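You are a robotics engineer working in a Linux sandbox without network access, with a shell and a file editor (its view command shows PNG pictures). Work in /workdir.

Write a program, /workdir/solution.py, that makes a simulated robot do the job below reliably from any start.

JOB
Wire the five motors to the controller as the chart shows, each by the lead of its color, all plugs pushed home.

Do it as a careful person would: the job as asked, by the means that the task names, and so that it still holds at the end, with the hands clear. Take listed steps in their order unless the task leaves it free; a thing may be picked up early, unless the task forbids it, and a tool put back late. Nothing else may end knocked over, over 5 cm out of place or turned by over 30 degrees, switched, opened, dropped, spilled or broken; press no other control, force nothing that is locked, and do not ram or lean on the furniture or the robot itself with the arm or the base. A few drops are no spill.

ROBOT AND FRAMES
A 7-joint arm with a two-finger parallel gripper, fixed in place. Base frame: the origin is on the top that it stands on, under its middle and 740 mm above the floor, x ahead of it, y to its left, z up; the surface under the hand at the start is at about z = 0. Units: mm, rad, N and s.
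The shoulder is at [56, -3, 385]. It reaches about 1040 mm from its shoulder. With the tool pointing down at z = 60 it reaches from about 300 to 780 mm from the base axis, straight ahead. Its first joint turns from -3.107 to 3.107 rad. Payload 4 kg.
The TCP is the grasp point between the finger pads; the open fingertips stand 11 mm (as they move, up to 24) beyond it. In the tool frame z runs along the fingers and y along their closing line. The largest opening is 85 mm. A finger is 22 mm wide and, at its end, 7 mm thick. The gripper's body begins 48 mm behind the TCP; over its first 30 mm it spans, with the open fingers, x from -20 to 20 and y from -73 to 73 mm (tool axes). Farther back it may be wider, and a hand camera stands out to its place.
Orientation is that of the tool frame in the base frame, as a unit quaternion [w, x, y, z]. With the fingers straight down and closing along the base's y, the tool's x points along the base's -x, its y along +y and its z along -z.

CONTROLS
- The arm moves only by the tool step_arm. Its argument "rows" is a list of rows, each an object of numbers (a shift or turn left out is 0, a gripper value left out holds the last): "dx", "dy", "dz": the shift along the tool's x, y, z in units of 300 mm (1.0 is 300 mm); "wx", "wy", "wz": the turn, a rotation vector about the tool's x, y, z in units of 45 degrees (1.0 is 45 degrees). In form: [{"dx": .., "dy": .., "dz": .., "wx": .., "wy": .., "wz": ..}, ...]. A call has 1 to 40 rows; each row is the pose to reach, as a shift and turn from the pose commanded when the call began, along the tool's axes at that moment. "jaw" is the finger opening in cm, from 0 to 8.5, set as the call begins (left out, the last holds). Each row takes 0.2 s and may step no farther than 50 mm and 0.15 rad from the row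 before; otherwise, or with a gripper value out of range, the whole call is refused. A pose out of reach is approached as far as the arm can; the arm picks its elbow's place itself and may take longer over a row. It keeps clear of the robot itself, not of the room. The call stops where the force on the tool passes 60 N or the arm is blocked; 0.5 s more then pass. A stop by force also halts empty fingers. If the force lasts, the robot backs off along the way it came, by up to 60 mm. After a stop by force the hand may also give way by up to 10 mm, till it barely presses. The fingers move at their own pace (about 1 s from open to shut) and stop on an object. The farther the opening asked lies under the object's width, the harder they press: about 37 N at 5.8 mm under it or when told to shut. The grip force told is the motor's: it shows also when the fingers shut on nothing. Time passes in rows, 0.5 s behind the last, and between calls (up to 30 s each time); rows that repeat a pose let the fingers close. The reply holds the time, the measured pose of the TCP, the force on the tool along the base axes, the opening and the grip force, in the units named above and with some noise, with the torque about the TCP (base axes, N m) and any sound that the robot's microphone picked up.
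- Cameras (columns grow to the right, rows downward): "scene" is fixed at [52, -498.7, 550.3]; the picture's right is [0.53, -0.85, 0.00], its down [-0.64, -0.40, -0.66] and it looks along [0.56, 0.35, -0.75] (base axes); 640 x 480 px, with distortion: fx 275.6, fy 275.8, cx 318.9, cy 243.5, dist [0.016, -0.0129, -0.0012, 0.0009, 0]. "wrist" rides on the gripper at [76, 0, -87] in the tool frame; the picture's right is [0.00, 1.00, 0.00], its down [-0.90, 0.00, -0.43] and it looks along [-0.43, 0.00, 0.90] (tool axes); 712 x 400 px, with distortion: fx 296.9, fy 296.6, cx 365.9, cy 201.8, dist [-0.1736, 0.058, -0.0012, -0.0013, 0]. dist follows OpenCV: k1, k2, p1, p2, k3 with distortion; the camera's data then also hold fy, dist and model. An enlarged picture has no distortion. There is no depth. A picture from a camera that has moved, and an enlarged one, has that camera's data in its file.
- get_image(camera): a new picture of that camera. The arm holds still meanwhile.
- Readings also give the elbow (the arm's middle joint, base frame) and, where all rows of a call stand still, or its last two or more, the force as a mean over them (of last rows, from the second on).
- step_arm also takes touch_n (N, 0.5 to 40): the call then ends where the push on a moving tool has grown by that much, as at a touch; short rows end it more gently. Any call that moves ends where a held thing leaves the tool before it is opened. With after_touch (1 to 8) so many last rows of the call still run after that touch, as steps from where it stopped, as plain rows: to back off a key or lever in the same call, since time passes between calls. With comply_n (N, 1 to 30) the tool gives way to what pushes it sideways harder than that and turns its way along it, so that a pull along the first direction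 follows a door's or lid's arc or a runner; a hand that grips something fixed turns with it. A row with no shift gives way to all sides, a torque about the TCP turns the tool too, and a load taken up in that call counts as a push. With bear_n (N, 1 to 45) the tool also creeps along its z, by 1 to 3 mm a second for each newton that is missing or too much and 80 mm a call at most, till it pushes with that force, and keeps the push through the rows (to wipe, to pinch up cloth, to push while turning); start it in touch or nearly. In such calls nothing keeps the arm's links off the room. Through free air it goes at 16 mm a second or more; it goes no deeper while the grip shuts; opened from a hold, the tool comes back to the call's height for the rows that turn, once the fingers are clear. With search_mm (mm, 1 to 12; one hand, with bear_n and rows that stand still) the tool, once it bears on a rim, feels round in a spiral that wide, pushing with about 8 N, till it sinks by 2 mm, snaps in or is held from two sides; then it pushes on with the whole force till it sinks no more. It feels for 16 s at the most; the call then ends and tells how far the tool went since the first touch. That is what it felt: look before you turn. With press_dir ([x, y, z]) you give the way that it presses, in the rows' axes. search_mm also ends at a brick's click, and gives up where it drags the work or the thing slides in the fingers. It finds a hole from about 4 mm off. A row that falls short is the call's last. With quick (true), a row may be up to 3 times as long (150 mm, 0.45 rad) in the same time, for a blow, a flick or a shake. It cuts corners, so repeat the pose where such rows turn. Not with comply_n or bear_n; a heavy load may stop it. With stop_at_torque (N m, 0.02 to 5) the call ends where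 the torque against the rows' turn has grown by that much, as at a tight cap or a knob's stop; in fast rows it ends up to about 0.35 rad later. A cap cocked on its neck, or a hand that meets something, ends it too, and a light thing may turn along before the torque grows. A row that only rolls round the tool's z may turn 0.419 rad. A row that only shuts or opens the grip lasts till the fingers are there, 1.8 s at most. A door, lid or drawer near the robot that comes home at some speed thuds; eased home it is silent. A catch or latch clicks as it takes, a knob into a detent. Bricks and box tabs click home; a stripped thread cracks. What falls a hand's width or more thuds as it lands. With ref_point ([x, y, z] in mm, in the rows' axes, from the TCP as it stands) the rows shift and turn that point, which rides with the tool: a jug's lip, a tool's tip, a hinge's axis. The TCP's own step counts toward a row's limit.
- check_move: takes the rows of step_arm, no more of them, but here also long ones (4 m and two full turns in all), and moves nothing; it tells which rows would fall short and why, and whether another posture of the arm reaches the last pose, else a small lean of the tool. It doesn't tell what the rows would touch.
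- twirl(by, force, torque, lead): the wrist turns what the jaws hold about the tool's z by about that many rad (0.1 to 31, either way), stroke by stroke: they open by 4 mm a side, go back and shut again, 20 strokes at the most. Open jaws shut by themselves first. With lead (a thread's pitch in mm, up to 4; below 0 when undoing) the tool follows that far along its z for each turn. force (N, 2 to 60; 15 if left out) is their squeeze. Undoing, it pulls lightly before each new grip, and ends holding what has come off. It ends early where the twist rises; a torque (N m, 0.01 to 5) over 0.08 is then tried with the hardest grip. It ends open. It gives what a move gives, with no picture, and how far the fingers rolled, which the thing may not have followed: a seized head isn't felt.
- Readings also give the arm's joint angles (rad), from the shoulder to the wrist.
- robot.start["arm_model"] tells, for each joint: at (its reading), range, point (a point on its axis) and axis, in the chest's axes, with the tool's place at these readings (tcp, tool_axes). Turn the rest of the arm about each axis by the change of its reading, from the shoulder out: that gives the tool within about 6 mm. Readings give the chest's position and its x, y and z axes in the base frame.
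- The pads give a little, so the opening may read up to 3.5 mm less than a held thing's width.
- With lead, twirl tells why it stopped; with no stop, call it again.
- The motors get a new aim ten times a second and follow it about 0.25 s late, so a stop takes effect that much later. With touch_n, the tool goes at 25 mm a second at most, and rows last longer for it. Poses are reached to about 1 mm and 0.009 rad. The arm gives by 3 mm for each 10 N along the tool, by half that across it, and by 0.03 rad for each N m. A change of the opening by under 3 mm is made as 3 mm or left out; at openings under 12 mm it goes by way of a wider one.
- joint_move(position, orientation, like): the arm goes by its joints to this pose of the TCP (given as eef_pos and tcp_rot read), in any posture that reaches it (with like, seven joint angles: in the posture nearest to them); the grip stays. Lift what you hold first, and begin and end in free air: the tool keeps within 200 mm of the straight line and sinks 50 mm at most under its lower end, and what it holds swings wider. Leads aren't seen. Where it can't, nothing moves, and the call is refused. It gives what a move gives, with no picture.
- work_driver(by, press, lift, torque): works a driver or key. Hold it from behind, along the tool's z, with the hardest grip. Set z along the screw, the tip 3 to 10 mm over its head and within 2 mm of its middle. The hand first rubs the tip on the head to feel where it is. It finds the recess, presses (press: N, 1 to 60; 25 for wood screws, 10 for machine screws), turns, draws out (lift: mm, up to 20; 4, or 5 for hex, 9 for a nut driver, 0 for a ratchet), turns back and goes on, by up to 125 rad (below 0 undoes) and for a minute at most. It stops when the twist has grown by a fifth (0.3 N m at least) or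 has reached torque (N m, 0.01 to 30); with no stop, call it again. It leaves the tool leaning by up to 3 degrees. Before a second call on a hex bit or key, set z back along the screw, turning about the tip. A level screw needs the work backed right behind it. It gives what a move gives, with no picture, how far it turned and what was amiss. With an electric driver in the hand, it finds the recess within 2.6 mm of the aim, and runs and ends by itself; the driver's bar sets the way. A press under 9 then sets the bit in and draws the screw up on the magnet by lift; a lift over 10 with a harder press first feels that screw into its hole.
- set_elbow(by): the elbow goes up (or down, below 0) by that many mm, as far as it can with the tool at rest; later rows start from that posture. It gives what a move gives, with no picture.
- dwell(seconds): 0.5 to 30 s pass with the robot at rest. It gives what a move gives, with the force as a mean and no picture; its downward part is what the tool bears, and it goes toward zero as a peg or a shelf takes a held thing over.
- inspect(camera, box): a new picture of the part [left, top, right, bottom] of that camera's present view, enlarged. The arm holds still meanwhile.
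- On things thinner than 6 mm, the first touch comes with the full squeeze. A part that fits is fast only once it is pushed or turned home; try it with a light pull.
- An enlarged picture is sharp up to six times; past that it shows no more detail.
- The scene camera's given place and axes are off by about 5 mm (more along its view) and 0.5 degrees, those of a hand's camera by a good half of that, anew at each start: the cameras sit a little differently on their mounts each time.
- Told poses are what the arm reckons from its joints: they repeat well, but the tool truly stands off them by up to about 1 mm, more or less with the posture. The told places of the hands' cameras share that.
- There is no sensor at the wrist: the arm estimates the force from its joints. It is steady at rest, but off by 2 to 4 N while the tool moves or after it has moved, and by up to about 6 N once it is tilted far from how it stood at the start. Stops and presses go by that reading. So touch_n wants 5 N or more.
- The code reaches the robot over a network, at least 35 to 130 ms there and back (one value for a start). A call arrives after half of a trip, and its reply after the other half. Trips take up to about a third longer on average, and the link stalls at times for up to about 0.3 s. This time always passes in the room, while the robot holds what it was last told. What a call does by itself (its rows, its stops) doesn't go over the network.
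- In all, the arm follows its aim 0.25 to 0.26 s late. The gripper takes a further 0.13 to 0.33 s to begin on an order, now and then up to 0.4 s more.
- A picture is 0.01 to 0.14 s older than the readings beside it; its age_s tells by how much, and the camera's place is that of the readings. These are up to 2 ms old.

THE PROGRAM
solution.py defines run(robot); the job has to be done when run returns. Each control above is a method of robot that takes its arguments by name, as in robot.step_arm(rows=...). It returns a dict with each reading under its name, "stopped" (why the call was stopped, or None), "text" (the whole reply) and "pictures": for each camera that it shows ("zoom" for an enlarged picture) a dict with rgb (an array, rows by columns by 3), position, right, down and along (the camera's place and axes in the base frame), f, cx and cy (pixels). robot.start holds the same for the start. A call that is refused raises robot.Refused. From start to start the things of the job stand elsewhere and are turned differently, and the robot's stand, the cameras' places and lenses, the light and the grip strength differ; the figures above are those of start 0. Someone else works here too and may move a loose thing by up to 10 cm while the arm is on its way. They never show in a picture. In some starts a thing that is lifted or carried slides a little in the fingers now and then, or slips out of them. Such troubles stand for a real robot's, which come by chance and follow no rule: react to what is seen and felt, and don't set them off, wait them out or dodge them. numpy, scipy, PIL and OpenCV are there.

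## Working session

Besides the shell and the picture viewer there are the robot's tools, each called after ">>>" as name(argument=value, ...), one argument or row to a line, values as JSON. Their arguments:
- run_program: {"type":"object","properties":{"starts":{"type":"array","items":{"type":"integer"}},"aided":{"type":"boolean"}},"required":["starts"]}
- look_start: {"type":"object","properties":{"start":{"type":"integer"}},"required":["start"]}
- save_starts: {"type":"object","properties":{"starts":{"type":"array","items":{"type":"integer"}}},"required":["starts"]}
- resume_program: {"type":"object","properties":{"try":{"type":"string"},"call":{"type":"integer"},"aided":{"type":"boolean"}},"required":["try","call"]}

Start 0 reads:
time_s: 0.0
eef_pos: [332.6, -404.9, 336.1]
tcp_rot: [0.0, 0.0, 1.0, 0.0]
ft_force: [0.0, 0.0, 0.0]
torque: [0.0, 0.0, 0.0]
grip_width: 85.2
grasp_force: 0.1
joint angles: [-0.937, 0.48, 0.066, 1.457, -0.033, 1.206, -2.131]
elbow: [170.9, -160.1, 757.8]
chest position: [-0.0, -0.0, 384.8]
chest axes: [[1.0, 0.0002, 0.0], [-0.0002, 1.0, 0.0], [0.0, 0.0, 1.0]]
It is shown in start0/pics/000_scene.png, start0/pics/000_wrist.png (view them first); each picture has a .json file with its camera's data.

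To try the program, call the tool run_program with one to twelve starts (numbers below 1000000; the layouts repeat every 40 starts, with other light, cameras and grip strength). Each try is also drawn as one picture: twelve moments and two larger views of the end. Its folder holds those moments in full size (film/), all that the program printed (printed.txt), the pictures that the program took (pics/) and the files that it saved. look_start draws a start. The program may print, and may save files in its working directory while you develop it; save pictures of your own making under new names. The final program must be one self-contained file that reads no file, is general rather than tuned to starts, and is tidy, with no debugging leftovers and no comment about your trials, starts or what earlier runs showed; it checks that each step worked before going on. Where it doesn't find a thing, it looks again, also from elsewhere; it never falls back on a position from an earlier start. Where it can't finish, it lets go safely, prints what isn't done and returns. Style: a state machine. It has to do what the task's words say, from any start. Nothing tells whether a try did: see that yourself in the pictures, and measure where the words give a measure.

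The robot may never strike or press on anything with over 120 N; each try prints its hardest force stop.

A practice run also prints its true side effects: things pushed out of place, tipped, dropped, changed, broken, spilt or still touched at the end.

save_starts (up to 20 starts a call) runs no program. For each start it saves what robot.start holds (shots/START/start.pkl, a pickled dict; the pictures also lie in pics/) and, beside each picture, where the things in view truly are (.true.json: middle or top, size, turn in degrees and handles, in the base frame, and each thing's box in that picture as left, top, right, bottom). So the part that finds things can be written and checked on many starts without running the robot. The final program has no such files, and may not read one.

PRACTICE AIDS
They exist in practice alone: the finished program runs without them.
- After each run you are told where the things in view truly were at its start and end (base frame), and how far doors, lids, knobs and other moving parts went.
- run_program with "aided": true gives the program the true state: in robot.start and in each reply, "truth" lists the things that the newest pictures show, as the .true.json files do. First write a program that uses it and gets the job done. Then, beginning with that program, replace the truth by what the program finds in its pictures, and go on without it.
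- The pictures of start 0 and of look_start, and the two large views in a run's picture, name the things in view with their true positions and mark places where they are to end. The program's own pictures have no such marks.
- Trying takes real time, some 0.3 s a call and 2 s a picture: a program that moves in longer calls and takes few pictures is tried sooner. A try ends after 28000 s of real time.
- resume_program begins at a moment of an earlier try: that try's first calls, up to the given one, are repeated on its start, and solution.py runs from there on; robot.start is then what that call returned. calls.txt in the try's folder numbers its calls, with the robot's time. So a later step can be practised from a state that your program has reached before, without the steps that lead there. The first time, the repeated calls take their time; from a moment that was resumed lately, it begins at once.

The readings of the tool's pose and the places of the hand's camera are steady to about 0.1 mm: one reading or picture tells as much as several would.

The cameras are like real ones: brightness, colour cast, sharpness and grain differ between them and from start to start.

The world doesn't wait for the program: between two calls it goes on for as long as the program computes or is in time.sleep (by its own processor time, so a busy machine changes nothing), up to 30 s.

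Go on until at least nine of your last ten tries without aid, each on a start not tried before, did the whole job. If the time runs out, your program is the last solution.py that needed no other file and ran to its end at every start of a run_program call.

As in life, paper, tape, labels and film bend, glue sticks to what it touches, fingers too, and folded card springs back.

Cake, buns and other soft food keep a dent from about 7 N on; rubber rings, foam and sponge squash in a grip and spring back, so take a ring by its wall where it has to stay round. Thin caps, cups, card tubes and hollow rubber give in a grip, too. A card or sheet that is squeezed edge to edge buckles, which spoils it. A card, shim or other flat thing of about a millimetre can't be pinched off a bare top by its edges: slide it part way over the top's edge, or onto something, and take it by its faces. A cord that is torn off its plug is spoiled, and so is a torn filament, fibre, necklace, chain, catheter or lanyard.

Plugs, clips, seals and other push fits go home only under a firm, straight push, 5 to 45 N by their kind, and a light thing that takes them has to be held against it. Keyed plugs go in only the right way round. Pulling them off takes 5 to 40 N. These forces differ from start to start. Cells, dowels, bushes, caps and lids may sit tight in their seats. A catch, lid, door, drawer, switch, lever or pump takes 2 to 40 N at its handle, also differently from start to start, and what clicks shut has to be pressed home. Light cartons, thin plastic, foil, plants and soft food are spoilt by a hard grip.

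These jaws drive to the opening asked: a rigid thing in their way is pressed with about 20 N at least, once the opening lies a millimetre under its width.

```bash
cd /workdir; ls -laR . | head -50; cat start0/pics/*.json; nproc; free -g; python3 -c "import cv2, scipy, numpy, sys; print(cv2.__version__, scipy.__version__, numpy.__version__, sys.version)"; pip list 2>/dev/null
```

```text
.:
total 16
drwxr-xr-x  4 agent agent 4096 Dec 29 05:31 .
drwxr-xr-x 22 root  root  4096 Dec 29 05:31 ..
drwxr-xr-x  2 agent agent 4096 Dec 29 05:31 pics
drwxr-xr-x  3 agent agent 4096 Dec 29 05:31 start0

./pics:
total 8
drwxr-xr-x 2 agent agent 4096 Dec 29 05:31 .
drwxr-xr-x 4 agent agent 4096 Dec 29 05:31 ..

./start0:
total 12
drwxr-xr-x 3 agent agent 4096 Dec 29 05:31 .
drwxr-xr-x 4 agent agent 4096 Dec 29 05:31 ..
drwxr-xr-x 2 agent agent 4096 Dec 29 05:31 pics

./start0/pics:
total 904
drwxr-xr-x 2 agent agent   4096 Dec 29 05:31 .
drwxr-xr-x 3 agent agent   4096 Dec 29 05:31 ..
-rw-r--r-- 1 agent agent    273 Jan  1  1970 000_scene.json
-rw-r--r-- 1 agent agent 465069 Jan  1  1970 000_scene.png
-rw-r--r-- 1 agent agent    272 Jan  1  1970 000_wrist.json
-rw-r--r-- 1 agent agent 438455 Jan  1  1970 000_wrist.png
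{"position": [52.0, -498.7, 550.3], "right": [0.5279, -0.8493, 0.0], "down": [-0.6375, -0.3963, -0.6607], "along": [0.5611, 0.3488, -0.7507], "f": 275.6, "cx": 318.9, "cy": 243.5, "fy": 275.8, "dist": [0.016, -0.0129, -0.0012, 0.0009, 0], "model": "radial", "age_s": 0.106}{"position": [256.5, -404.3, 422.7], "right": [0.0004, 1.0, 0.0004], "down": [0.9024, -0.0006, 0.4308], "along": [0.4308, 0.0002, -0.9024], "f": 296.9, "cx": 365.9, "cy": 201.8, "fy": 296.6, "dist": [-0.1736, 0.058, -0.0012, -0.0013, 0], "model": "radial", "age_s": 0.035}2
               total        used        free      shared  buff/cache   available
Mem:               3           0           3           0           0           3
Swap:              0           0           0
4.12.0 1.16.1 2.3.5 3.13.15 (main, Aug  5 2026, 12:25:43) [GCC 15.3.0]
```

View /workdir/start0/pics/000_scene.png

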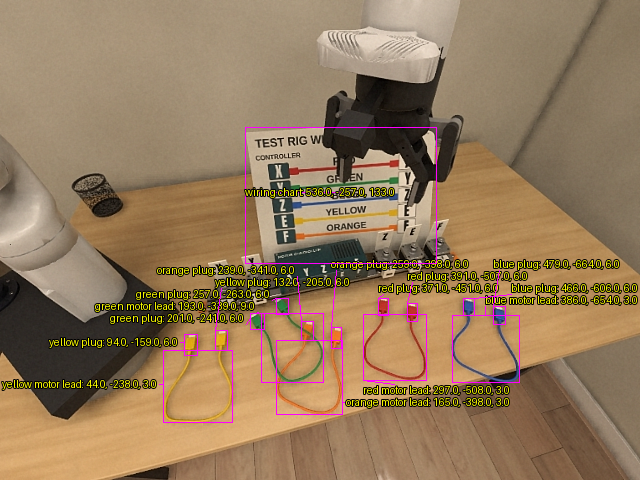

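View /workdir/start0/pics/000_wrist.png

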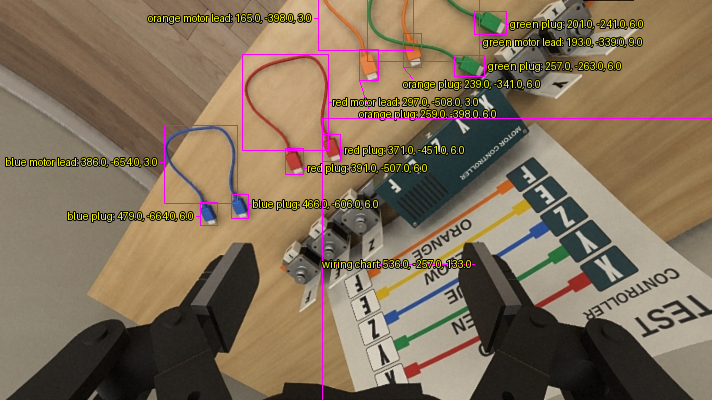

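>>> save_starts(
  starts=[0,1,2,3,4,5,6,7,8,9,10,11,12,13,14,15,16,17,18,19],
)

```text
shots/0: start.pkl, pics/000_scene.true.json, pics/000_wrist.true.json
shots/1: start.pkl, pics/000_scene.true.json, pics/000_wrist.true.json
shots/2: start.pkl, pics/000_scene.true.json, pics/000_wrist.true.json
shots/3: start.pkl, pics/000_scene.true.json, pics/000_wrist.true.json
shots/4: start.pkl, pics/000_scene.true.json, pics/000_wrist.true.json
shots/5: start.pkl, pics/000_scene.true.json, pics/000_wrist.true.json
shots/6: start.pkl, pics/000_scene.true.json, pics/000_wrist.true.json
shots/7: start.pkl, pics/000_scene.true.json, pics/000_wrist.true.json
shots/8: start.pkl, pics/000_scene.true.json, pics/000_wrist.true.json
shots/9: start.pkl, pics/000_scene.true.json, pics/000_wrist.true.json
shots/10: start.pkl, pics/000_scene.true.json, pics/000_wrist.true.json
shots/11: start.pkl, pics/000_scene.true.json, pics/000_wrist.true.json
shots/12: start.pkl, pics/000_scene.true.json, pics/000_wrist.true.json
shots/13: start.pkl, pics/000_scene.true.json, pics/000_wrist.true.json
shots/14: start.pkl, pics/000_scene.true.json, pics/000_wrist.true.json
shots/15: start.pkl, pics/000_scene.true.json, pics/000_wrist.true.json
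shots/16: start.pkl, pics/000_scene.true.json, pics/000_wrist.true.json
shots/17: start.pkl, pics/000_scene.true.json, pics/000_wrist.true.json
shots/18: start.pkl, pics/000_scene.true.json, pics/000_wrist.true.json
shots/19: start.pkl, pics/000_scene.true.json, pics/000_wrist.true.json
```

>>> save_starts(
  starts=[20,21,22,23,24,25,26,27,28,29,30,31,32,33,34,35,36,37,38,39],
)

```text
shots/20: start.pkl, pics/000_scene.true.json, pics/000_wrist.true.json
shots/21: start.pkl, pics/000_scene.true.json, pics/000_wrist.true.json
shots/22: start.pkl, pics/000_scene.true.json, pics/000_wrist.true.json
shots/23: start.pkl, pics/000_scene.true.json, pics/000_wrist.true.json
shots/24: start.pkl, pics/000_scene.true.json, pics/000_wrist.true.json
shots/25: start.pkl, pics/000_scene.true.json, pics/000_wrist.true.json
shots/26: start.pkl, pics/000_scene.true.json, pics/000_wrist.true.json
shots/27: start.pkl, pics/000_scene.true.json, pics/000_wrist.true.json
shots/28: start.pkl, pics/000_scene.true.json, pics/000_wrist.true.json
shots/29: start.pkl, pics/000_scene.true.json, pics/000_wrist.true.json
shots/30: start.pkl, pics/000_scene.true.json, pics/000_wrist.true.json
shots/31: start.pkl, pics/000_scene.true.json, pics/000_wrist.true.json
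shots/32: start.pkl, pics/000_scene.true.json, pics/000_wrist.true.json
shots/33: start.pkl, pics/000_scene.true.json, pics/000_wrist.true.json
shots/34: start.pkl, pics/000_scene.true.json, pics/000_wrist.true.json
shots/35: start.pkl, pics/000_scene.true.json, pics/000_wrist.true.json
shots/36: start.pkl, pics/000_scene.true.json, pics/000_wrist.true.json
shots/37: start.pkl, pics/000_scene.true.json, pics/000_wrist.true.json
shots/38: start.pkl, pics/000_scene.true.json, pics/000_wrist.true.json
shots/39: start.pkl, pics/000_scene.true.json, pics/000_wrist.true.json
```

```bash
cd /workdir; ls -R shots/0; cat shots/0/pics/000_scene.true.json; echo; python3 -c "
import pickle
d=pickle.load(open('shots/0/start.pkl','rb'))
for k,v in d.items():
    if k=='pictures':
        for c,p in v.items():
            print(c,{a:(b if a!='rgb' else b.shape) for a,b in p.items()})
    else: print(k,v)
"
```

```text
shots/0:
pics
start.pkl

shots/0/pics:
000_scene.json
000_scene.png
000_scene.true.json
000_wrist.json
000_wrist.png
000_wrist.true.json
{"time_s": 0.0, "things": [{"name": "red motor lead", "centre": [297.0, -508.0, 3.0], "corners": [[372.0, -514.0, 6.0], [353.0, -457.0, 6.0], [249.0, -472.0, 2.0], [280.0, -566.0, 2.0]], "top_z": 6.0, "box": [363, 314, 426, 380]}, {"name": "red plug", "centre": [371.0, -451.0, 6.0], "size": [18.0, 12.0, 41.0], "yaw": -71.0, "tilt": 90, "foot_top_z": [0.0, 12.0], "box": [378, 298, 388, 315]}, {"name": "red plug", "centre": [391.0, -507.0, 6.0], "size": [18.0, 12.0, 41.0], "yaw": -71.0, "tilt": 90, "foot_top_z": [0.0, 12.0], "box": [407, 303, 417, 321]}, {"name": "green motor lead", "centre": [193.0, -339.0, 9.0], "corners": [[212.0, -393.0, 14.0], [250.0, -281.0, 6.0], [194.0, -259.0, 6.0], [143.0, -365.0, 6.0]], "top_z": 17.0, "box": [261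, 313, 323, 382]}, {"name": "green plug", "centre": [201.0, -241.0, 6.0], "size": [18.0, 12.0, 41.0], "yaw": -22.0, "tilt": 90, "foot_top_z": [0.0, 12.0], "box": [250, 313, 264, 329]}, {"name": "green plug", "centre": [257.0, -263.0, 6.0], "size": [18.0, 12.0, 41.0], "yaw": -22.0, "tilt": 90, "foot_top_z": [0.0, 12.0], "box": [276, 298, 288, 314]}, {"name": "blue motor lead", "centre": [386.0, -654.0, 3.0], "corners": [[460.0, -668.0, 6.0], [447.0, -610.0, 6.0], [342.0, -614.0, 2.0], [363.0, -710.0, 2.0]], "top_z": 6.0, "box": [452, 315, 519, 382]}, {"name": "blue plug", "centre": [466.0, -606.0, 6.0], "size": [18.0, 12.0, 41.0], "yaw": -77.0, "tilt": 90, "foot_top_z": [0.0, 12.0], "box": [463, 298, 474, 315]}, {"name": "blue plug", "centre": [479.0, -664.0, 6.0], "size": [18.0, 12.0, 41.0], "yaw": -77.0, "tilt": 90, "foot_top_z": [0.0, 12.0], "box": [493, 306, 505, 324]}, {"name": "yellow motor lead", "centre": [44.0, -238.0, 3.0], "corners": [[117.0, -218.0, 6.0], [79.0, -171.0, 6.0], [-13.0, -222.0, 2.0], [49.0, -299.0, 2.0]], "top_z": 6.0, "box": [163, 350, 232, 422]}, {"name": "yellow plug", "centre": [94.0, -159.0, 6.0], "size": [18.0, 12.0, 41.0], "yaw": -51.0, "tilt": 90, "foot_top_z": [0.0, 12.0], "box": [184, 334, 197, 355]}, {"name": "yellow plug", "centre": [132.0, -205.0, 6.0], "size": [18.0, 12.0, 41.0], "yaw": -51.0, "tilt": 90, "foot_top_z": [0.0, 12.0], "box": [215, 330, 227, 350]}, {"name": "orange motor lead", "centre": [165.0, -398.0, 3.0], "corners": [[240.0, -404.0, 6.0], [221.0, -347.0, 6.0], [117.0, -362.0, 2.0], [148.0, -456.0, 2.0]], "top_z": 6.0, "box": [276, 340, 342, 414]}, {"name": "orange plug", "centre": [239.0, -341.0, 6.0], "size": [18.0, 12.0, 41.0], "yaw": -71.0, "tilt": 90, "foot_top_z": [0.0, 12.0], "box": [301, 321, 313, 340]}, {"name":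 "orange plug", "centre": [259.0, -398.0, 6.0], "size": [18.0, 12.0, 41.0], "yaw": -71.0, "tilt": 90, "foot_top_z": [0.0, 12.0], "box": [331, 327, 341, 348]}, {"name": "wiring chart", "centre": [536.0, -257.0, 133.0], "size": [420.0, 193.0, 265.0], "yaw": -52.0, "tilt": 0, "foot_top_z": [0.0, 265.0], "box": [245, 127, 436, 263]}]}
stopped None
text time_s: 0.0
eef_pos: [332.6, -404.9, 336.1]
tcp_rot: [0.0, 0.0, 1.0, 0.0]
ft_force: [0.0, 0.0, 0.0]
torque: [0.0, 0.0, 0.0]
grip_width: 85.2
grasp_force: 0.1
joint angles: [-0.937, 0.48, 0.066, 1.457, -0.033, 1.206, -2.131]
elbow: [170.9, -160.1, 757.8]
chest position: [-0.0, -0.0, 384.8]
chest axes: [[1.0, 0.0002, 0.0], [-0.0002, 1.0, 0.0], [0.0, 0.0, 1.0]]
time_s 0.0
eef_pos [332.6, -404.9, 336.1]
tcp_rot [0.0, 0.0, 1.0, 0.0]
ft_force [0.0, 0.0, 0.0]
torque [0.0, 0.0, 0.0]
grip_width 85.2
grasp_force 0.1
joint angles [-0.937, 0.48, 0.066, 1.457, -0.033, 1.206, -2.131]
elbow [170.9, -160.1, 757.8]
chest position [-0.0, -0.0, 384.8]
chest axes [[1.0, 0.0002, 0.0], [-0.0002, 1.0, 0.0], [0.0, 0.0, 1.0]]
scene {'position': array([  52. , -498.7,  550.3]), 'right': array([ 0.5279, -0.8493,  0.    ]), 'down': array([-0.6375, -0.3963, -0.6607]), 'along': array([ 0.5611,  0.3488, -0.7507]), 'f': 275.6, 'cx': 318.9, 'cy': 243.5, 'fy': 275.8, 'dist': array([ 0.016 , -0.0129, -0.0012,  0.0009,  0.    ]), 'model': 'radial', 'age_s': 0.106, 'rgb': (480, 640, 3)}
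wrist {'position': array([ 256.5, -404.3,  422.7]), 'right': array([4.e-04, 1.e+00, 4.e-04]), 'down': array([ 9.024e-01, -6.000e-04,  4.308e-01]), 'along': array([ 4.308e-01,  2.000e-04, -9.024e-01]), 'f': 296.9, 'cx': 365.9, 'cy': 201.8, 'fy': 296.6, 'dist': array([-0.1736,  0.058 , -0.0012, -0.0013,  0.    ]), 'model': 'radial', 'age_s': 0.035, 'rgb': (400, 712, 3)}
arm_model {'at': [-0.93811, 0.47944, 0.06702, 1.45718, -0.03316, 1.20602, -2.13157], 'range': [[-3.05433, 3.05433], [-2.19911, 2.19911], [-3.05433, 3.05433], [0.03491, 2.53073], [-3.05433, 3.05433], [-2.04204, 2.04204], [-3.05433, 3.05433]], 'point': [[60.0, 0.0, -128.3], [55.7, -3.2, 0.0], [107.9, -85.2, 186.7], [170.6, -160.0, 373.2], [279.6, -321.4, 298.6], [332.5, -405.1, 260.8], [332.7, -405.0, 93.4]], 'axis': [[0.0, 0.0, 1.0], [0.8064, 0.5913, 0.0], [-0.2727, 0.3719, -0.8873], [0.8398, 0.542, -0.0309], [-0.4973, 0.7909, 0.3567], [0.8466, 0.5323, 0.0001], [-0.0002, 0.0001, 1.0]], 'slides': [False, False, False, False, False, False, False], 'tcp': [332.7, -405.0, -48.7], 'tool_axes': [[-1.0, -0.0006, -0.0002], [-0.0006, 1.0, -0.0001], [0.0002, -0.0001, -1.0]]}
```

```bash
cd /workdir; mkdir -p v; cat > montage.py <<'E'
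import cv2, numpy as np, sys
def montage(ims, cols, out=None, labels=None):
    h=max(i.shape[0] for i in ims); w=max(i.shape[1] for i in ims)
    rows=(len(ims)+cols-1)//cols
    M=np.zeros((rows*h,cols*w,3),np.uint8)
    for k,i in enumerate(ims):
        if i.ndim==2: i=cv2.cvtColor(i,cv2.COLOR_GRAY2BGR)
        r,c=divmod(k,cols); M[r*h:r*h+i.shape[0],c*w:c*w+i.shape[1]]=i
        if labels: cv2.putText(M,str(labels[k]),(c*w+4,r*h+18),0,0.6,(0,255,255),2)
    if out: cv2.imwrite(out,M)
    return M
if __name__=='__main__':
    out=sys.argv[1]; cols=int(sys.argv[2]); sc=float(sys.argv[3])
    ims=[cv2.resize(cv2.imread(f),None,fx=sc,fy=sc,interpolation=cv2.INTER_AREA if sc<1 else cv2.INTER_CUBIC) for f in sys.argv[4:]]
    montage(ims,cols,out,[f.split('/')[1]+' '+f.split('/')[-1][:-4] for f in sys.argv[4:]])
E
python3 montage.py v/a.png 3 1 shots/{0,1,2,3,4,5,6,7,8}/pics/000_scene.png
```

```text
(no output)
```

View /workdir/v/a.png

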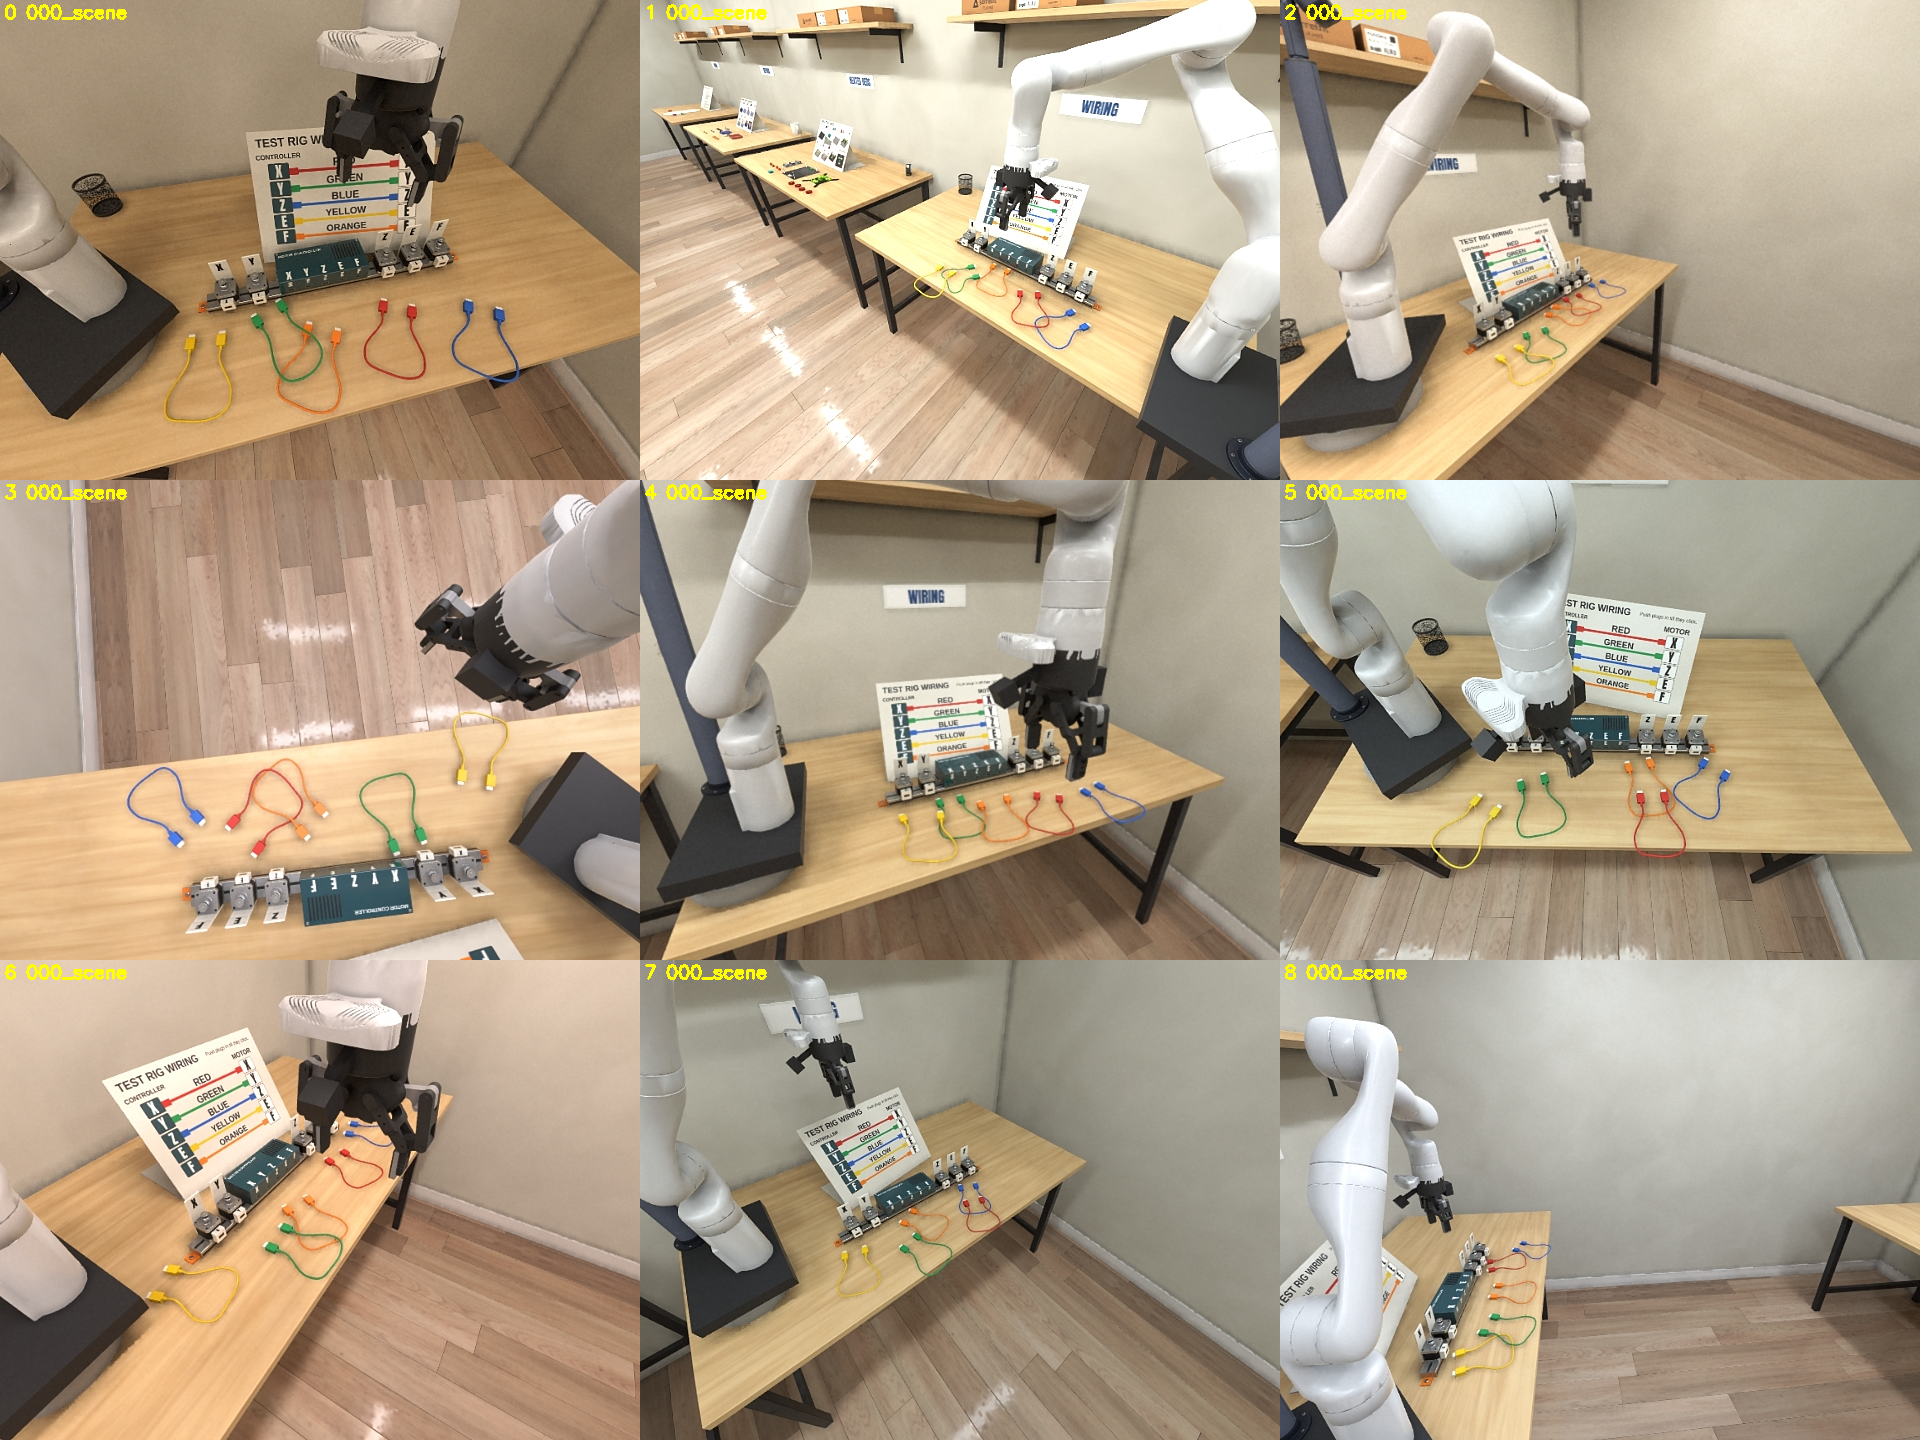

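```bash
cd /workdir; python3 montage.py v/a.png 6 0.5 $(for i in $(seq 9 39); do echo shots/$i/pics/000_scene.png; done); python3 - <<'E'
import json,pickle,numpy as np
for s in range(40):
    d=pickle.load(open(f'shots/{s}/start.pkl','rb'))
    t=json.load(open(f'shots/{s}/pics/000_scene.true.json'))['things']
    ch=[x for x in t if x['name']=='wiring chart']
    names=set(x['name'] for x in t if 'plug' not in x['name'] and 'lead' not in x['name'] and 'chart' not in x['name'])
    w=d['pictures']['wrist']
    print(s,d['eef_pos'],d['tcp_rot'],[ (c['centre'],c['yaw']) for c in ch],names,len(t), w['rgb'].shape,w['f'],np.round(w['position']-d['eef_pos']))
E
```

```text
0 [332.6, -404.9, 336.1] [0.0, 0.0, 1.0, 0.0] [([536.0, -257.0, 133.0], -52.0)] set() 16 (400, 712, 3) 296.9 [-76.   1.  87.]
1 [529.9, 71.8, 340.6] [0.0, 0.0, 1.0, 0.0] [] set() 15 (400, 712, 3) 296.9 [-77.  -0.  87.]
2 [505.8, 235.3, 326.4] [0.0, -0.001, 1.0, 0.0] [([311.0, 536.0, 133.0], 36.0)] set() 16 (400, 712, 3) 296.9 [-76.  -0.  87.]
3 [36.2, -436.6, 336.4] [0.0, 0.0, 1.0, 0.0] [] set() 15 (400, 712, 3) 296.9 [-76.   1.  87.]
4 [483.6, -340.9, 334.7] [0.0, 0.0, 1.0, 0.0] [] set() 15 (400, 712, 3) 296.9 [-76.  -0.  87.]
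5 [174.1, -425.8, 322.5] [0.001, 0.0, 1.0, 0.0] [] set() 15 (400, 712, 3) 296.9 [-76.   0.  87.]
6 [329.8, -375.9, 334.5] [0.0, 0.0, 1.0, 0.0] [] set() 15 (400, 712, 3) 296.9 [-76.   1.  87.]
7 [433.6, 93.4, 383.0] [0.001, -0.001, 1.0, -0.001] [([523.0, 229.0, 133.0], 11.0)] set() 16 (400, 712, 3) 296.9 [-77.  -0.  87.]
8 [379.7, 388.8, 293.6] [0.0, 0.0, 1.0, 0.001] [([155.0, 508.0, 133.0], 55.0)] set() 16 (400, 712, 3) 296.9 [-76.   0.  87.]
9 [526.2, -135.4, 359.0] [0.0, 0.0, 1.0, 0.0] [] set() 15 (400, 712, 3) 296.9 [-77.   1.  87.]
10 [512.6, 179.8, 306.0] [0.0, 0.0, 1.0, 0.0] [([430.0, 238.0, 133.0], -7.0)] set() 16 (400, 712, 3) 296.9 [-77.   1.  87.]
11 [407.6, 135.1, 295.0] [0.0, 0.0, 1.0, 0.0] [([437.0, 127.0, 133.0], 8.0)] set() 16 (400, 712, 3) 296.9 [-76.   1.  87.]
12 [399.4, 123.6, 323.7] [0.0, 0.0, 1.0, 0.0] [([731.0, 164.0, 133.0], -3.0)] set() 16 (400, 712, 3) 296.9 [-77.  -1.  87.]
13 [538.8, 65.4, 354.2] [0.001, -0.003, 1.0, -0.002] [([508.0, 190.0, 133.0], -6.0)] set() 16 (400, 712, 3) 296.9 [-77.   0.  87.]
14 [226.7, -381.4, 272.8] [0.0, 0.001, 1.0, 0.001] [] set() 15 (400, 712, 3) 296.9 [-77.   0.  87.]
15 [273.6, -344.8, 313.1] [-0.001, 0.0, 1.0, 0.0] [] set() 15 (400, 712, 3) 296.9 [-76.   0.  87.]
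16 [452.6, 214.9, 291.8] [0.0, -0.001, 1.0, 0.001] [] set() 15 (400, 712, 3) 296.9 [-76.  -1.  87.]
17 [310.6, -446.1, 310.8] [0.001, 0.0, 1.0, 0.0] [] set() 15 (400, 712, 3) 296.9 [-77.  -0.  87.]
18 [537.2, -80.9, 291.7] [-0.001, -0.001, 1.0, 0.0] [([559.0, -165.0, 133.0], 175.0)] set() 16 (400, 712, 3) 296.9 [-76.  -1.  87.]
19 [482.8, 216.7, 339.3] [0.002, 0.001, 1.0, 0.0] [([467.0, 205.0, 133.0], -15.0)] set() 16 (400, 712, 3) 296.9 [-77.   0.  87.]
20 [543.8, 11.6, 331.9] [0.002, 0.001, 1.0, 0.0] [([607.0, 190.0, 133.0], -3.0)] set() 16 (400, 712, 3) 296.9 [-76.  -1.  87.]
21 [279.4, -318.5, 370.4] [0.0, 0.0, 1.0, 0.0] [] set() 15 (400, 712, 3) 296.9 [-76.   1.  87.]
22 [530.5, -118.9, 324.4] [0.001, 0.0, 1.0, 0.0] [([600.0, 238.0, 133.0], -7.0)] set() 16 (400, 712, 3) 296.9 [-76.  -1.  87.]
23 [541.7, 48.8, 311.0] [0.001, 0.0, 1.0, 0.001] [([635.0, 374.0, 133.0], 0.0)] set() 16 (400, 712, 3) 296.9 [-76.  -1.  87.]
24 [212.1, -408.0, 342.5] [0.0, 0.0, 1.0, -0.001] [] set() 15 (400, 712, 3) 296.9 [-77.  -0.  87.]
25 [361.0, -212.6, 303.3] [0.0, 0.0, 1.0, 0.0] [] set() 15 (400, 712, 3) 296.9 [-78.  -0.  87.]
26 [-47.0, -430.0, 339.1] [0.0, 0.001, 1.0, 0.001] [] set() 15 (400, 712, 3) 296.9 [-77.   0.  87.]
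27 [420.1, 187.3, 372.1] [0.001, 0.001, 1.0, 0.0] [([552.0, 197.0, 133.0], -1.0)] set() 16 (400, 712, 3) 296.9 [-77.   0.  86.]
28 [428.5, 140.9, 307.7] [0.0, 0.0, 1.0, 0.001] [([537.0, 302.0, 133.0], -4.0)] set() 16 (400, 712, 3) 296.9 [-77.  -0.  87.]
29 [537.9, 78.9, 275.8] [0.0, 0.0, 1.0, 0.0] [([568.0, 260.0, 133.0], -1.0)] set() 16 (400, 712, 3) 296.9 [-77.  -0.  87.]
30 [215.5, -391.6, 352.4] [0.0, 0.0, 1.0, 0.0] [] set() 15 (400, 712, 3) 296.9 [-77.  -0.  87.]
31 [466.4, -278.7, 329.0] [0.001, 0.0, 1.0, 0.001] [] set() 15 (400, 712, 3) 296.9 [-76.   0.  87.]
32 [503.7, -205.4, 376.8] [0.001, 0.001, 1.0, 0.0] [] set() 15 (400, 712, 3) 296.9 [-77.   1.  87.]
33 [538.2, 78.4, 355.8] [0.001, 0.0, 1.0, 0.001] [] set() 15 (400, 712, 3) 296.9 [-76.  -0.  86.]
34 [369.9, -397.3, 316.9] [-0.001, -0.002, 1.0, 0.001] [] set() 15 (400, 712, 3) 296.9 [-76.  -1.  87.]
35 [488.8, 48.6, 376.8] [0.001, 0.001, 1.0, 0.0] [([550.0, 187.0, 133.0], 0.0)] set() 16 (400, 712, 3) 296.9 [-77.  -0.  87.]
36 [507.1, 275.9, 297.1] [0.0, -0.001, 1.0, 0.0] [] set() 15 (400, 712, 3) 296.9 [-77.  -0.  87.]
37 [345.6, -303.1, 361.6] [-0.001, 0.0, 1.0, 0.0] [] set() 15 (400, 712, 3) 296.9 [-75.  -0.  87.]
38 [413.8, 171.4, 352.7] [0.0, 0.0, 1.0, -0.001] [] set() 15 (400, 712, 3) 296.9 [-76.   0.  87.]
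39 [370.3, -336.7, 308.8] [0.0, -0.001, 1.0, 0.001] [] set() 15 (400, 712, 3) 296.9 [-77.  -0.  87.]
```

View /workdir/v/a.png

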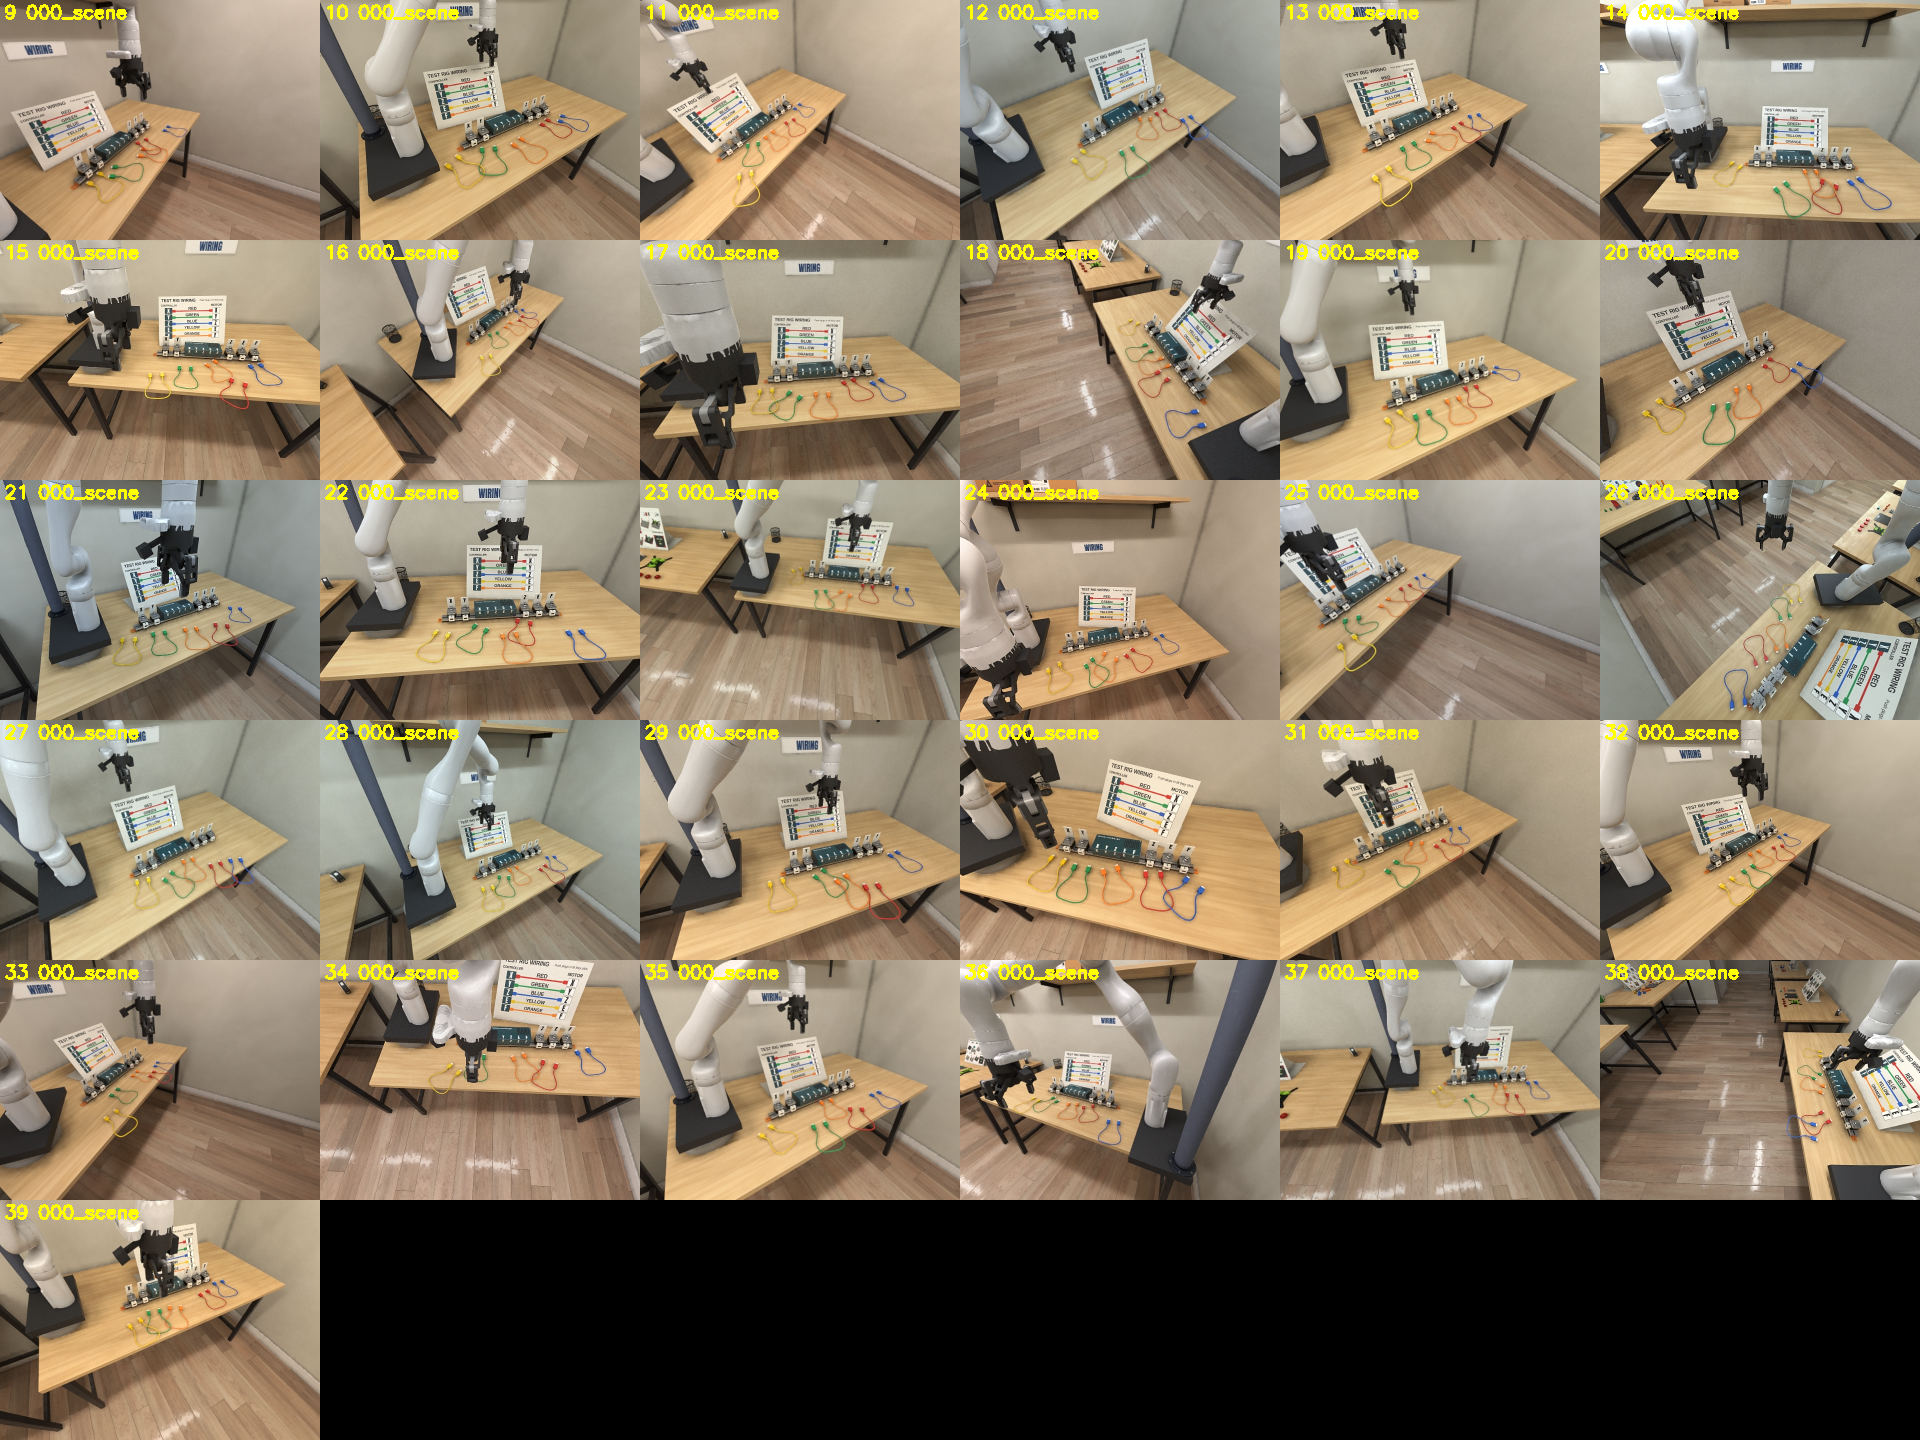

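```bash
cd /workdir; cat > base.py <<'E'
import numpy as np, cv2, pickle
from scipy.spatial.transform import Rotation as Rot

def quat_mat(q):
    return Rot.from_quat([q[1], q[2], q[3], q[0]]).as_matrix()
def mat_quat(R):
    q = Rot.from_matrix(R).as_quat(); return [q[3], q[0], q[1], q[2]]
def tool_R(heading, lean=0.0):
    """heading: direction (rad) in which the camera looks (tool -x); lean: fingers tip toward heading"""
    d = np.array([np.cos(heading), np.sin(heading), 0.]); up = np.array([0, 0, 1.])
    z = -up*np.cos(lean) + d*np.sin(lean)
    x = -d*np.cos(lean) - up*np.sin(lean)
    return np.column_stack([x, np.cross(z, x), z])
class Arm:
    def __init__(s, robot):
        s.r = robot; s.last = robot.start; s.log=[]
    @property
    def p(s): return np.array(s.last['eef_pos'], float)
    @property
    def R(s): return quat_mat(s.last['tcp_rot'])
    def go(s, p, R=None, step=40, ang=0.12, hold=0, **kw):
        R = s.R if R is None else R
        d = s.R.T @ (np.array(p, float) - s.p); w = Rot.from_matrix(s.R.T @ R).as_rotvec()
        n = int(max(1, np.ceil(np.linalg.norm(d)/step), np.ceil(np.linalg.norm(w)/ang)))
        rows = []
        for k in list(range(1, n+1))+[n]*hold:
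            a = d*k/n/300; b = w*k/n/(np.pi/4)
            rows.append(dict(dx=a[0], dy=a[1], dz=a[2], wx=b[0], wy=b[1], wz=b[2]))
        s.last = s.r.step_arm(rows=rows, **kw)
        return s.last
    def shot(s, cam='wrist', box=None, tag=''):
        r = s.r.get_image(camera=cam) if box is None else s.r.inspect(camera=cam, box=box)
        pic = list(r['pictures'].values())[0] if box is None else r['pictures']['zoom']
        s.log.append(dict(tag=tag, pic=pic, p=s.p, R=s.R, box=box, keys=list(r.keys()), text=r['text']))
        return pic
    def save(s):
        pickle.dump(s.log, open('log.pkl', 'wb'))
E
cat base.py > solution.py; cat >> solution.py <<'E'
def run(robot):
    a = Arm(robot)
    yaw = np.radians(-52)
    u = np.array([np.cos(yaw), np.sin(yaw), 0]); v = np.array([-u[1], u[0], 0]); up=np.array([0,0,1.])
    h = yaw+np.pi/2
    c = np.array([345., -290, 0])
    r = a.go(c - 60*v + 250*up, tool_R(h)); print(r['text'], r.keys(), r['pictures'].keys())
    a.shot(tag='over')
    r = a.go(c - 40*v + 90*up, tool_R(h)); print(r['text'])
    a.shot(); a.shot(box=[266,100,466,250])
    r = a.go(c - 60*v + 70*up, tool_R(h, 0.7)); print(r['text'])
    a.shot(); a.shot(box=[266,100,466,250]); a.shot(box=[306,140,426,230])
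    r = a.go(c - 60*v + 70*up + 170*u, tool_R(h, 0.7)); print(r['text'])
    a.shot(); a.shot(box=[266,100,466,250]); a.shot(box=[306,140,426,230])
    r = a.go([385,-470,80], tool_R(np.radians(19))); print(r['text'])
    a.shot(); a.shot(box=[266,100,466,250])
    a.save()
E
```

```text
(no output)
```

>>> run_program(
  starts=[0],
  aided=true,
)

```text
start 0: the program ran to its end; ended at 11 s after 16 calls; force stops 0; side effects: none; picture: runs/003_start0/film.png
truly, at the start (base frame, mm): red motor lead middle [297.0, -508.0, 3.0]; red plug middle [371.0, -451.0, 6.0], turned -71.0 degrees; red plug middle [391.0, -507.0, 6.0], turned -71.0 degrees; green motor lead middle [193.0, -339.0, 9.0]; green plug middle [201.0, -241.0, 6.0], turned -22.0 degrees; green plug middle [257.0, -263.0, 6.0], turned -22.0 degrees; blue motor lead middle [386.0, -654.0, 3.0]; blue plug middle [466.0, -606.0, 6.0], turned -77.0 degrees; blue plug middle [479.0, -664.0, 6.0], turned -77.0 degrees; yellow motor lead middle [44.0, -238.0, 3.0]; yellow plug middle [94.0, -159.0, 6.0], turned -51.0 degrees; yellow plug middle [132.0, -205.0, 6.0], turned -51.0 degrees; orange motor lead middle [165.0, -398.0, 3.0]; orange plug middle [239.0, -341.0, 6.0], turned -71.0 degrees; orange plug middle [259.0, -398.0, 6.0], turned -71.0 degrees; wiring chart middle [536.0, -257.0, 133.0], turned -52.0 degrees
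truly, at the end (base frame, mm): red motor lead middle [297.0, -508.0, 3.0]; red plug middle [371.0, -451.0, 6.0], turned -71.0 degrees; red plug middle [391.0, -507.0, 6.0], turned -71.0 degrees; green motor lead middle [193.0, -339.0, 9.0]; green plug middle [201.0, -241.0, 6.0], turned -22.0 degrees; green plug middle [257.0, -263.0, 6.0], turned -22.0 degrees; blue motor lead middle [386.0, -654.0, 3.0]; blue plug middle [466.0, -606.0, 6.0], turned -77.0 degrees; blue plug middle [479.0, -664.0, 6.0], turned -77.0 degrees; yellow motor lead middle [44.0, -238.0, 3.0]; yellow plug middle [94.0, -159.0, 6.0], turned -51.0 degrees; yellow plug middle [132.0, -205.0, 6.0], turned -51.0 degrees; orange motor lead middle [165.0, -398.0, 3.0]; orange plug middle [239.0, -341.0, 6.0], turned -71.0 degrees; orange plug middle [259.0, -398.0, 6.0], turned -71.0 degrees; wiring chart middle [536.0, -257.0, 133.0], turned -52.0 degrees
time_s: 1.9
eef_pos: [297.8, -327.2, 250.1]
tcp_rot: [0.0, -0.326, 0.945, 0.001]
ft_force: [-1.4, -0.6, 0.4]
torque: [0.22, -0.33, -0.01]
grip_width: 85.2
grasp_force: 0.1
joint angles: [-1.002, 0.421, -0.077, 1.881, 0.042, 0.843, -1.574]
elbow: [148.0, -147.1, 768.9]
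joints allow a turn about the tool's z of: [2.618, -5.76]
chest position: [-0.0, -0.0, 384.8]
chest axes: [[1.0, 0.0, 0.0], [0.0, 1.0, 0.0], [0.0, 0.0, 1.0]] dict_keys(['stopped', 'text', 'time_s', 'eef_pos', 'tcp_rot', 'ft_force', 'torque', 'grip_width', 'grasp_force', 'joint angles', 'elbow', "joints allow a turn about the tool's z of", 'chest position', 'chest axes', 'truth', 'pictures']) dict_keys([])
time_s: 3.7
eef_pos: [313.5, -315.0, 89.6]
tcp_rot: [0.0, -0.325, 0.946, -0.001]
ft_force: [-2.9, 0.3, 0.1]
torque: [0.1, -0.5, 0.0]
grip_width: 85.2
grasp_force: 0.1
joint angles: [-0.92, 0.756, -0.035, 2.009, 0.068, 0.377, -1.648]
elbow: [229.8, -233.0, 690.9]
joints allow a turn about the tool's z of: [2.618, -5.76]
chest position: [-0.0, -0.0, 384.8]
chest axes: [[1.0, 0.0, 0.0], [0.0, 1.0, 0.0], [0.0, 0.0, 1.0]]
time_s: 5.8
eef_pos: [297.6, -326.2, 70.5]
tcp_rot: [0.325, -0.306, 0.888, 0.113]
ft_force: [-1.8, 1.2, 1.1]
torque: [0.01, -0.06, -0.24]
grip_width: 85.2
grasp_force: 0.1
joint angles: [-1.808, 1.164, -0.646, 1.785, -0.031, 0.661, -1.047]
elbow: [-37.0, -372.8, 555.0]
joints allow a turn about the tool's z of: [2.793, -5.236]
chest position: [-0.0, -0.0, 384.8]
chest axes: [[1.0, 0.0, 0.0], [0.0, 1.0, 0.0], [0.0, 0.0, 1.0]]
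time_s: 7.9
eef_pos: [403.1, -462.1, 70.1]
tcp_rot: [0.324, -0.307, 0.888, 0.114]
ft_force: [-1.7, 1.0, 0.9]
torque: [0.27, -0.15, -0.21]
grip_width: 85.2
grasp_force: 0.1
joint angles: [-1.534, 1.319, -0.625, 1.131, -0.052, 1.037, -1.178]
elbow: [67.9, -407.0, 493.1]
joints allow a turn about the tool's z of: [2.269, -4.887]
chest position: [-0.0, -0.0, 384.8]
chest axes: [[1.0, 0.0, 0.0], [0.0, 1.0, 0.0], [0.0, 0.0, 1.0]]
time_s: 10.5
eef_pos: [384.3, -469.8, 80.8]
tcp_rot: [0.002, -0.162, 0.987, -0.005]
ft_force: [-1.5, -0.6, 0.4]
torque: [0.37, -0.31, 0.04]
grip_width: 85.2
grasp_force: 0.0
joint angles: [-1.023, 0.99, -0.099, 1.393, 0.12, 0.756, -1.934]
elbow: [238.2, -302.9, 616.1]
joints allow a turn about the tool's z of: [1.92, -5.585]
chest position: [-0.0, -0.0, 384.8]
chest axes: [[1.0, 0.0, 0.0], [0.0, 1.0, 0.0], [0.0, 0.0, 1.0]]
```

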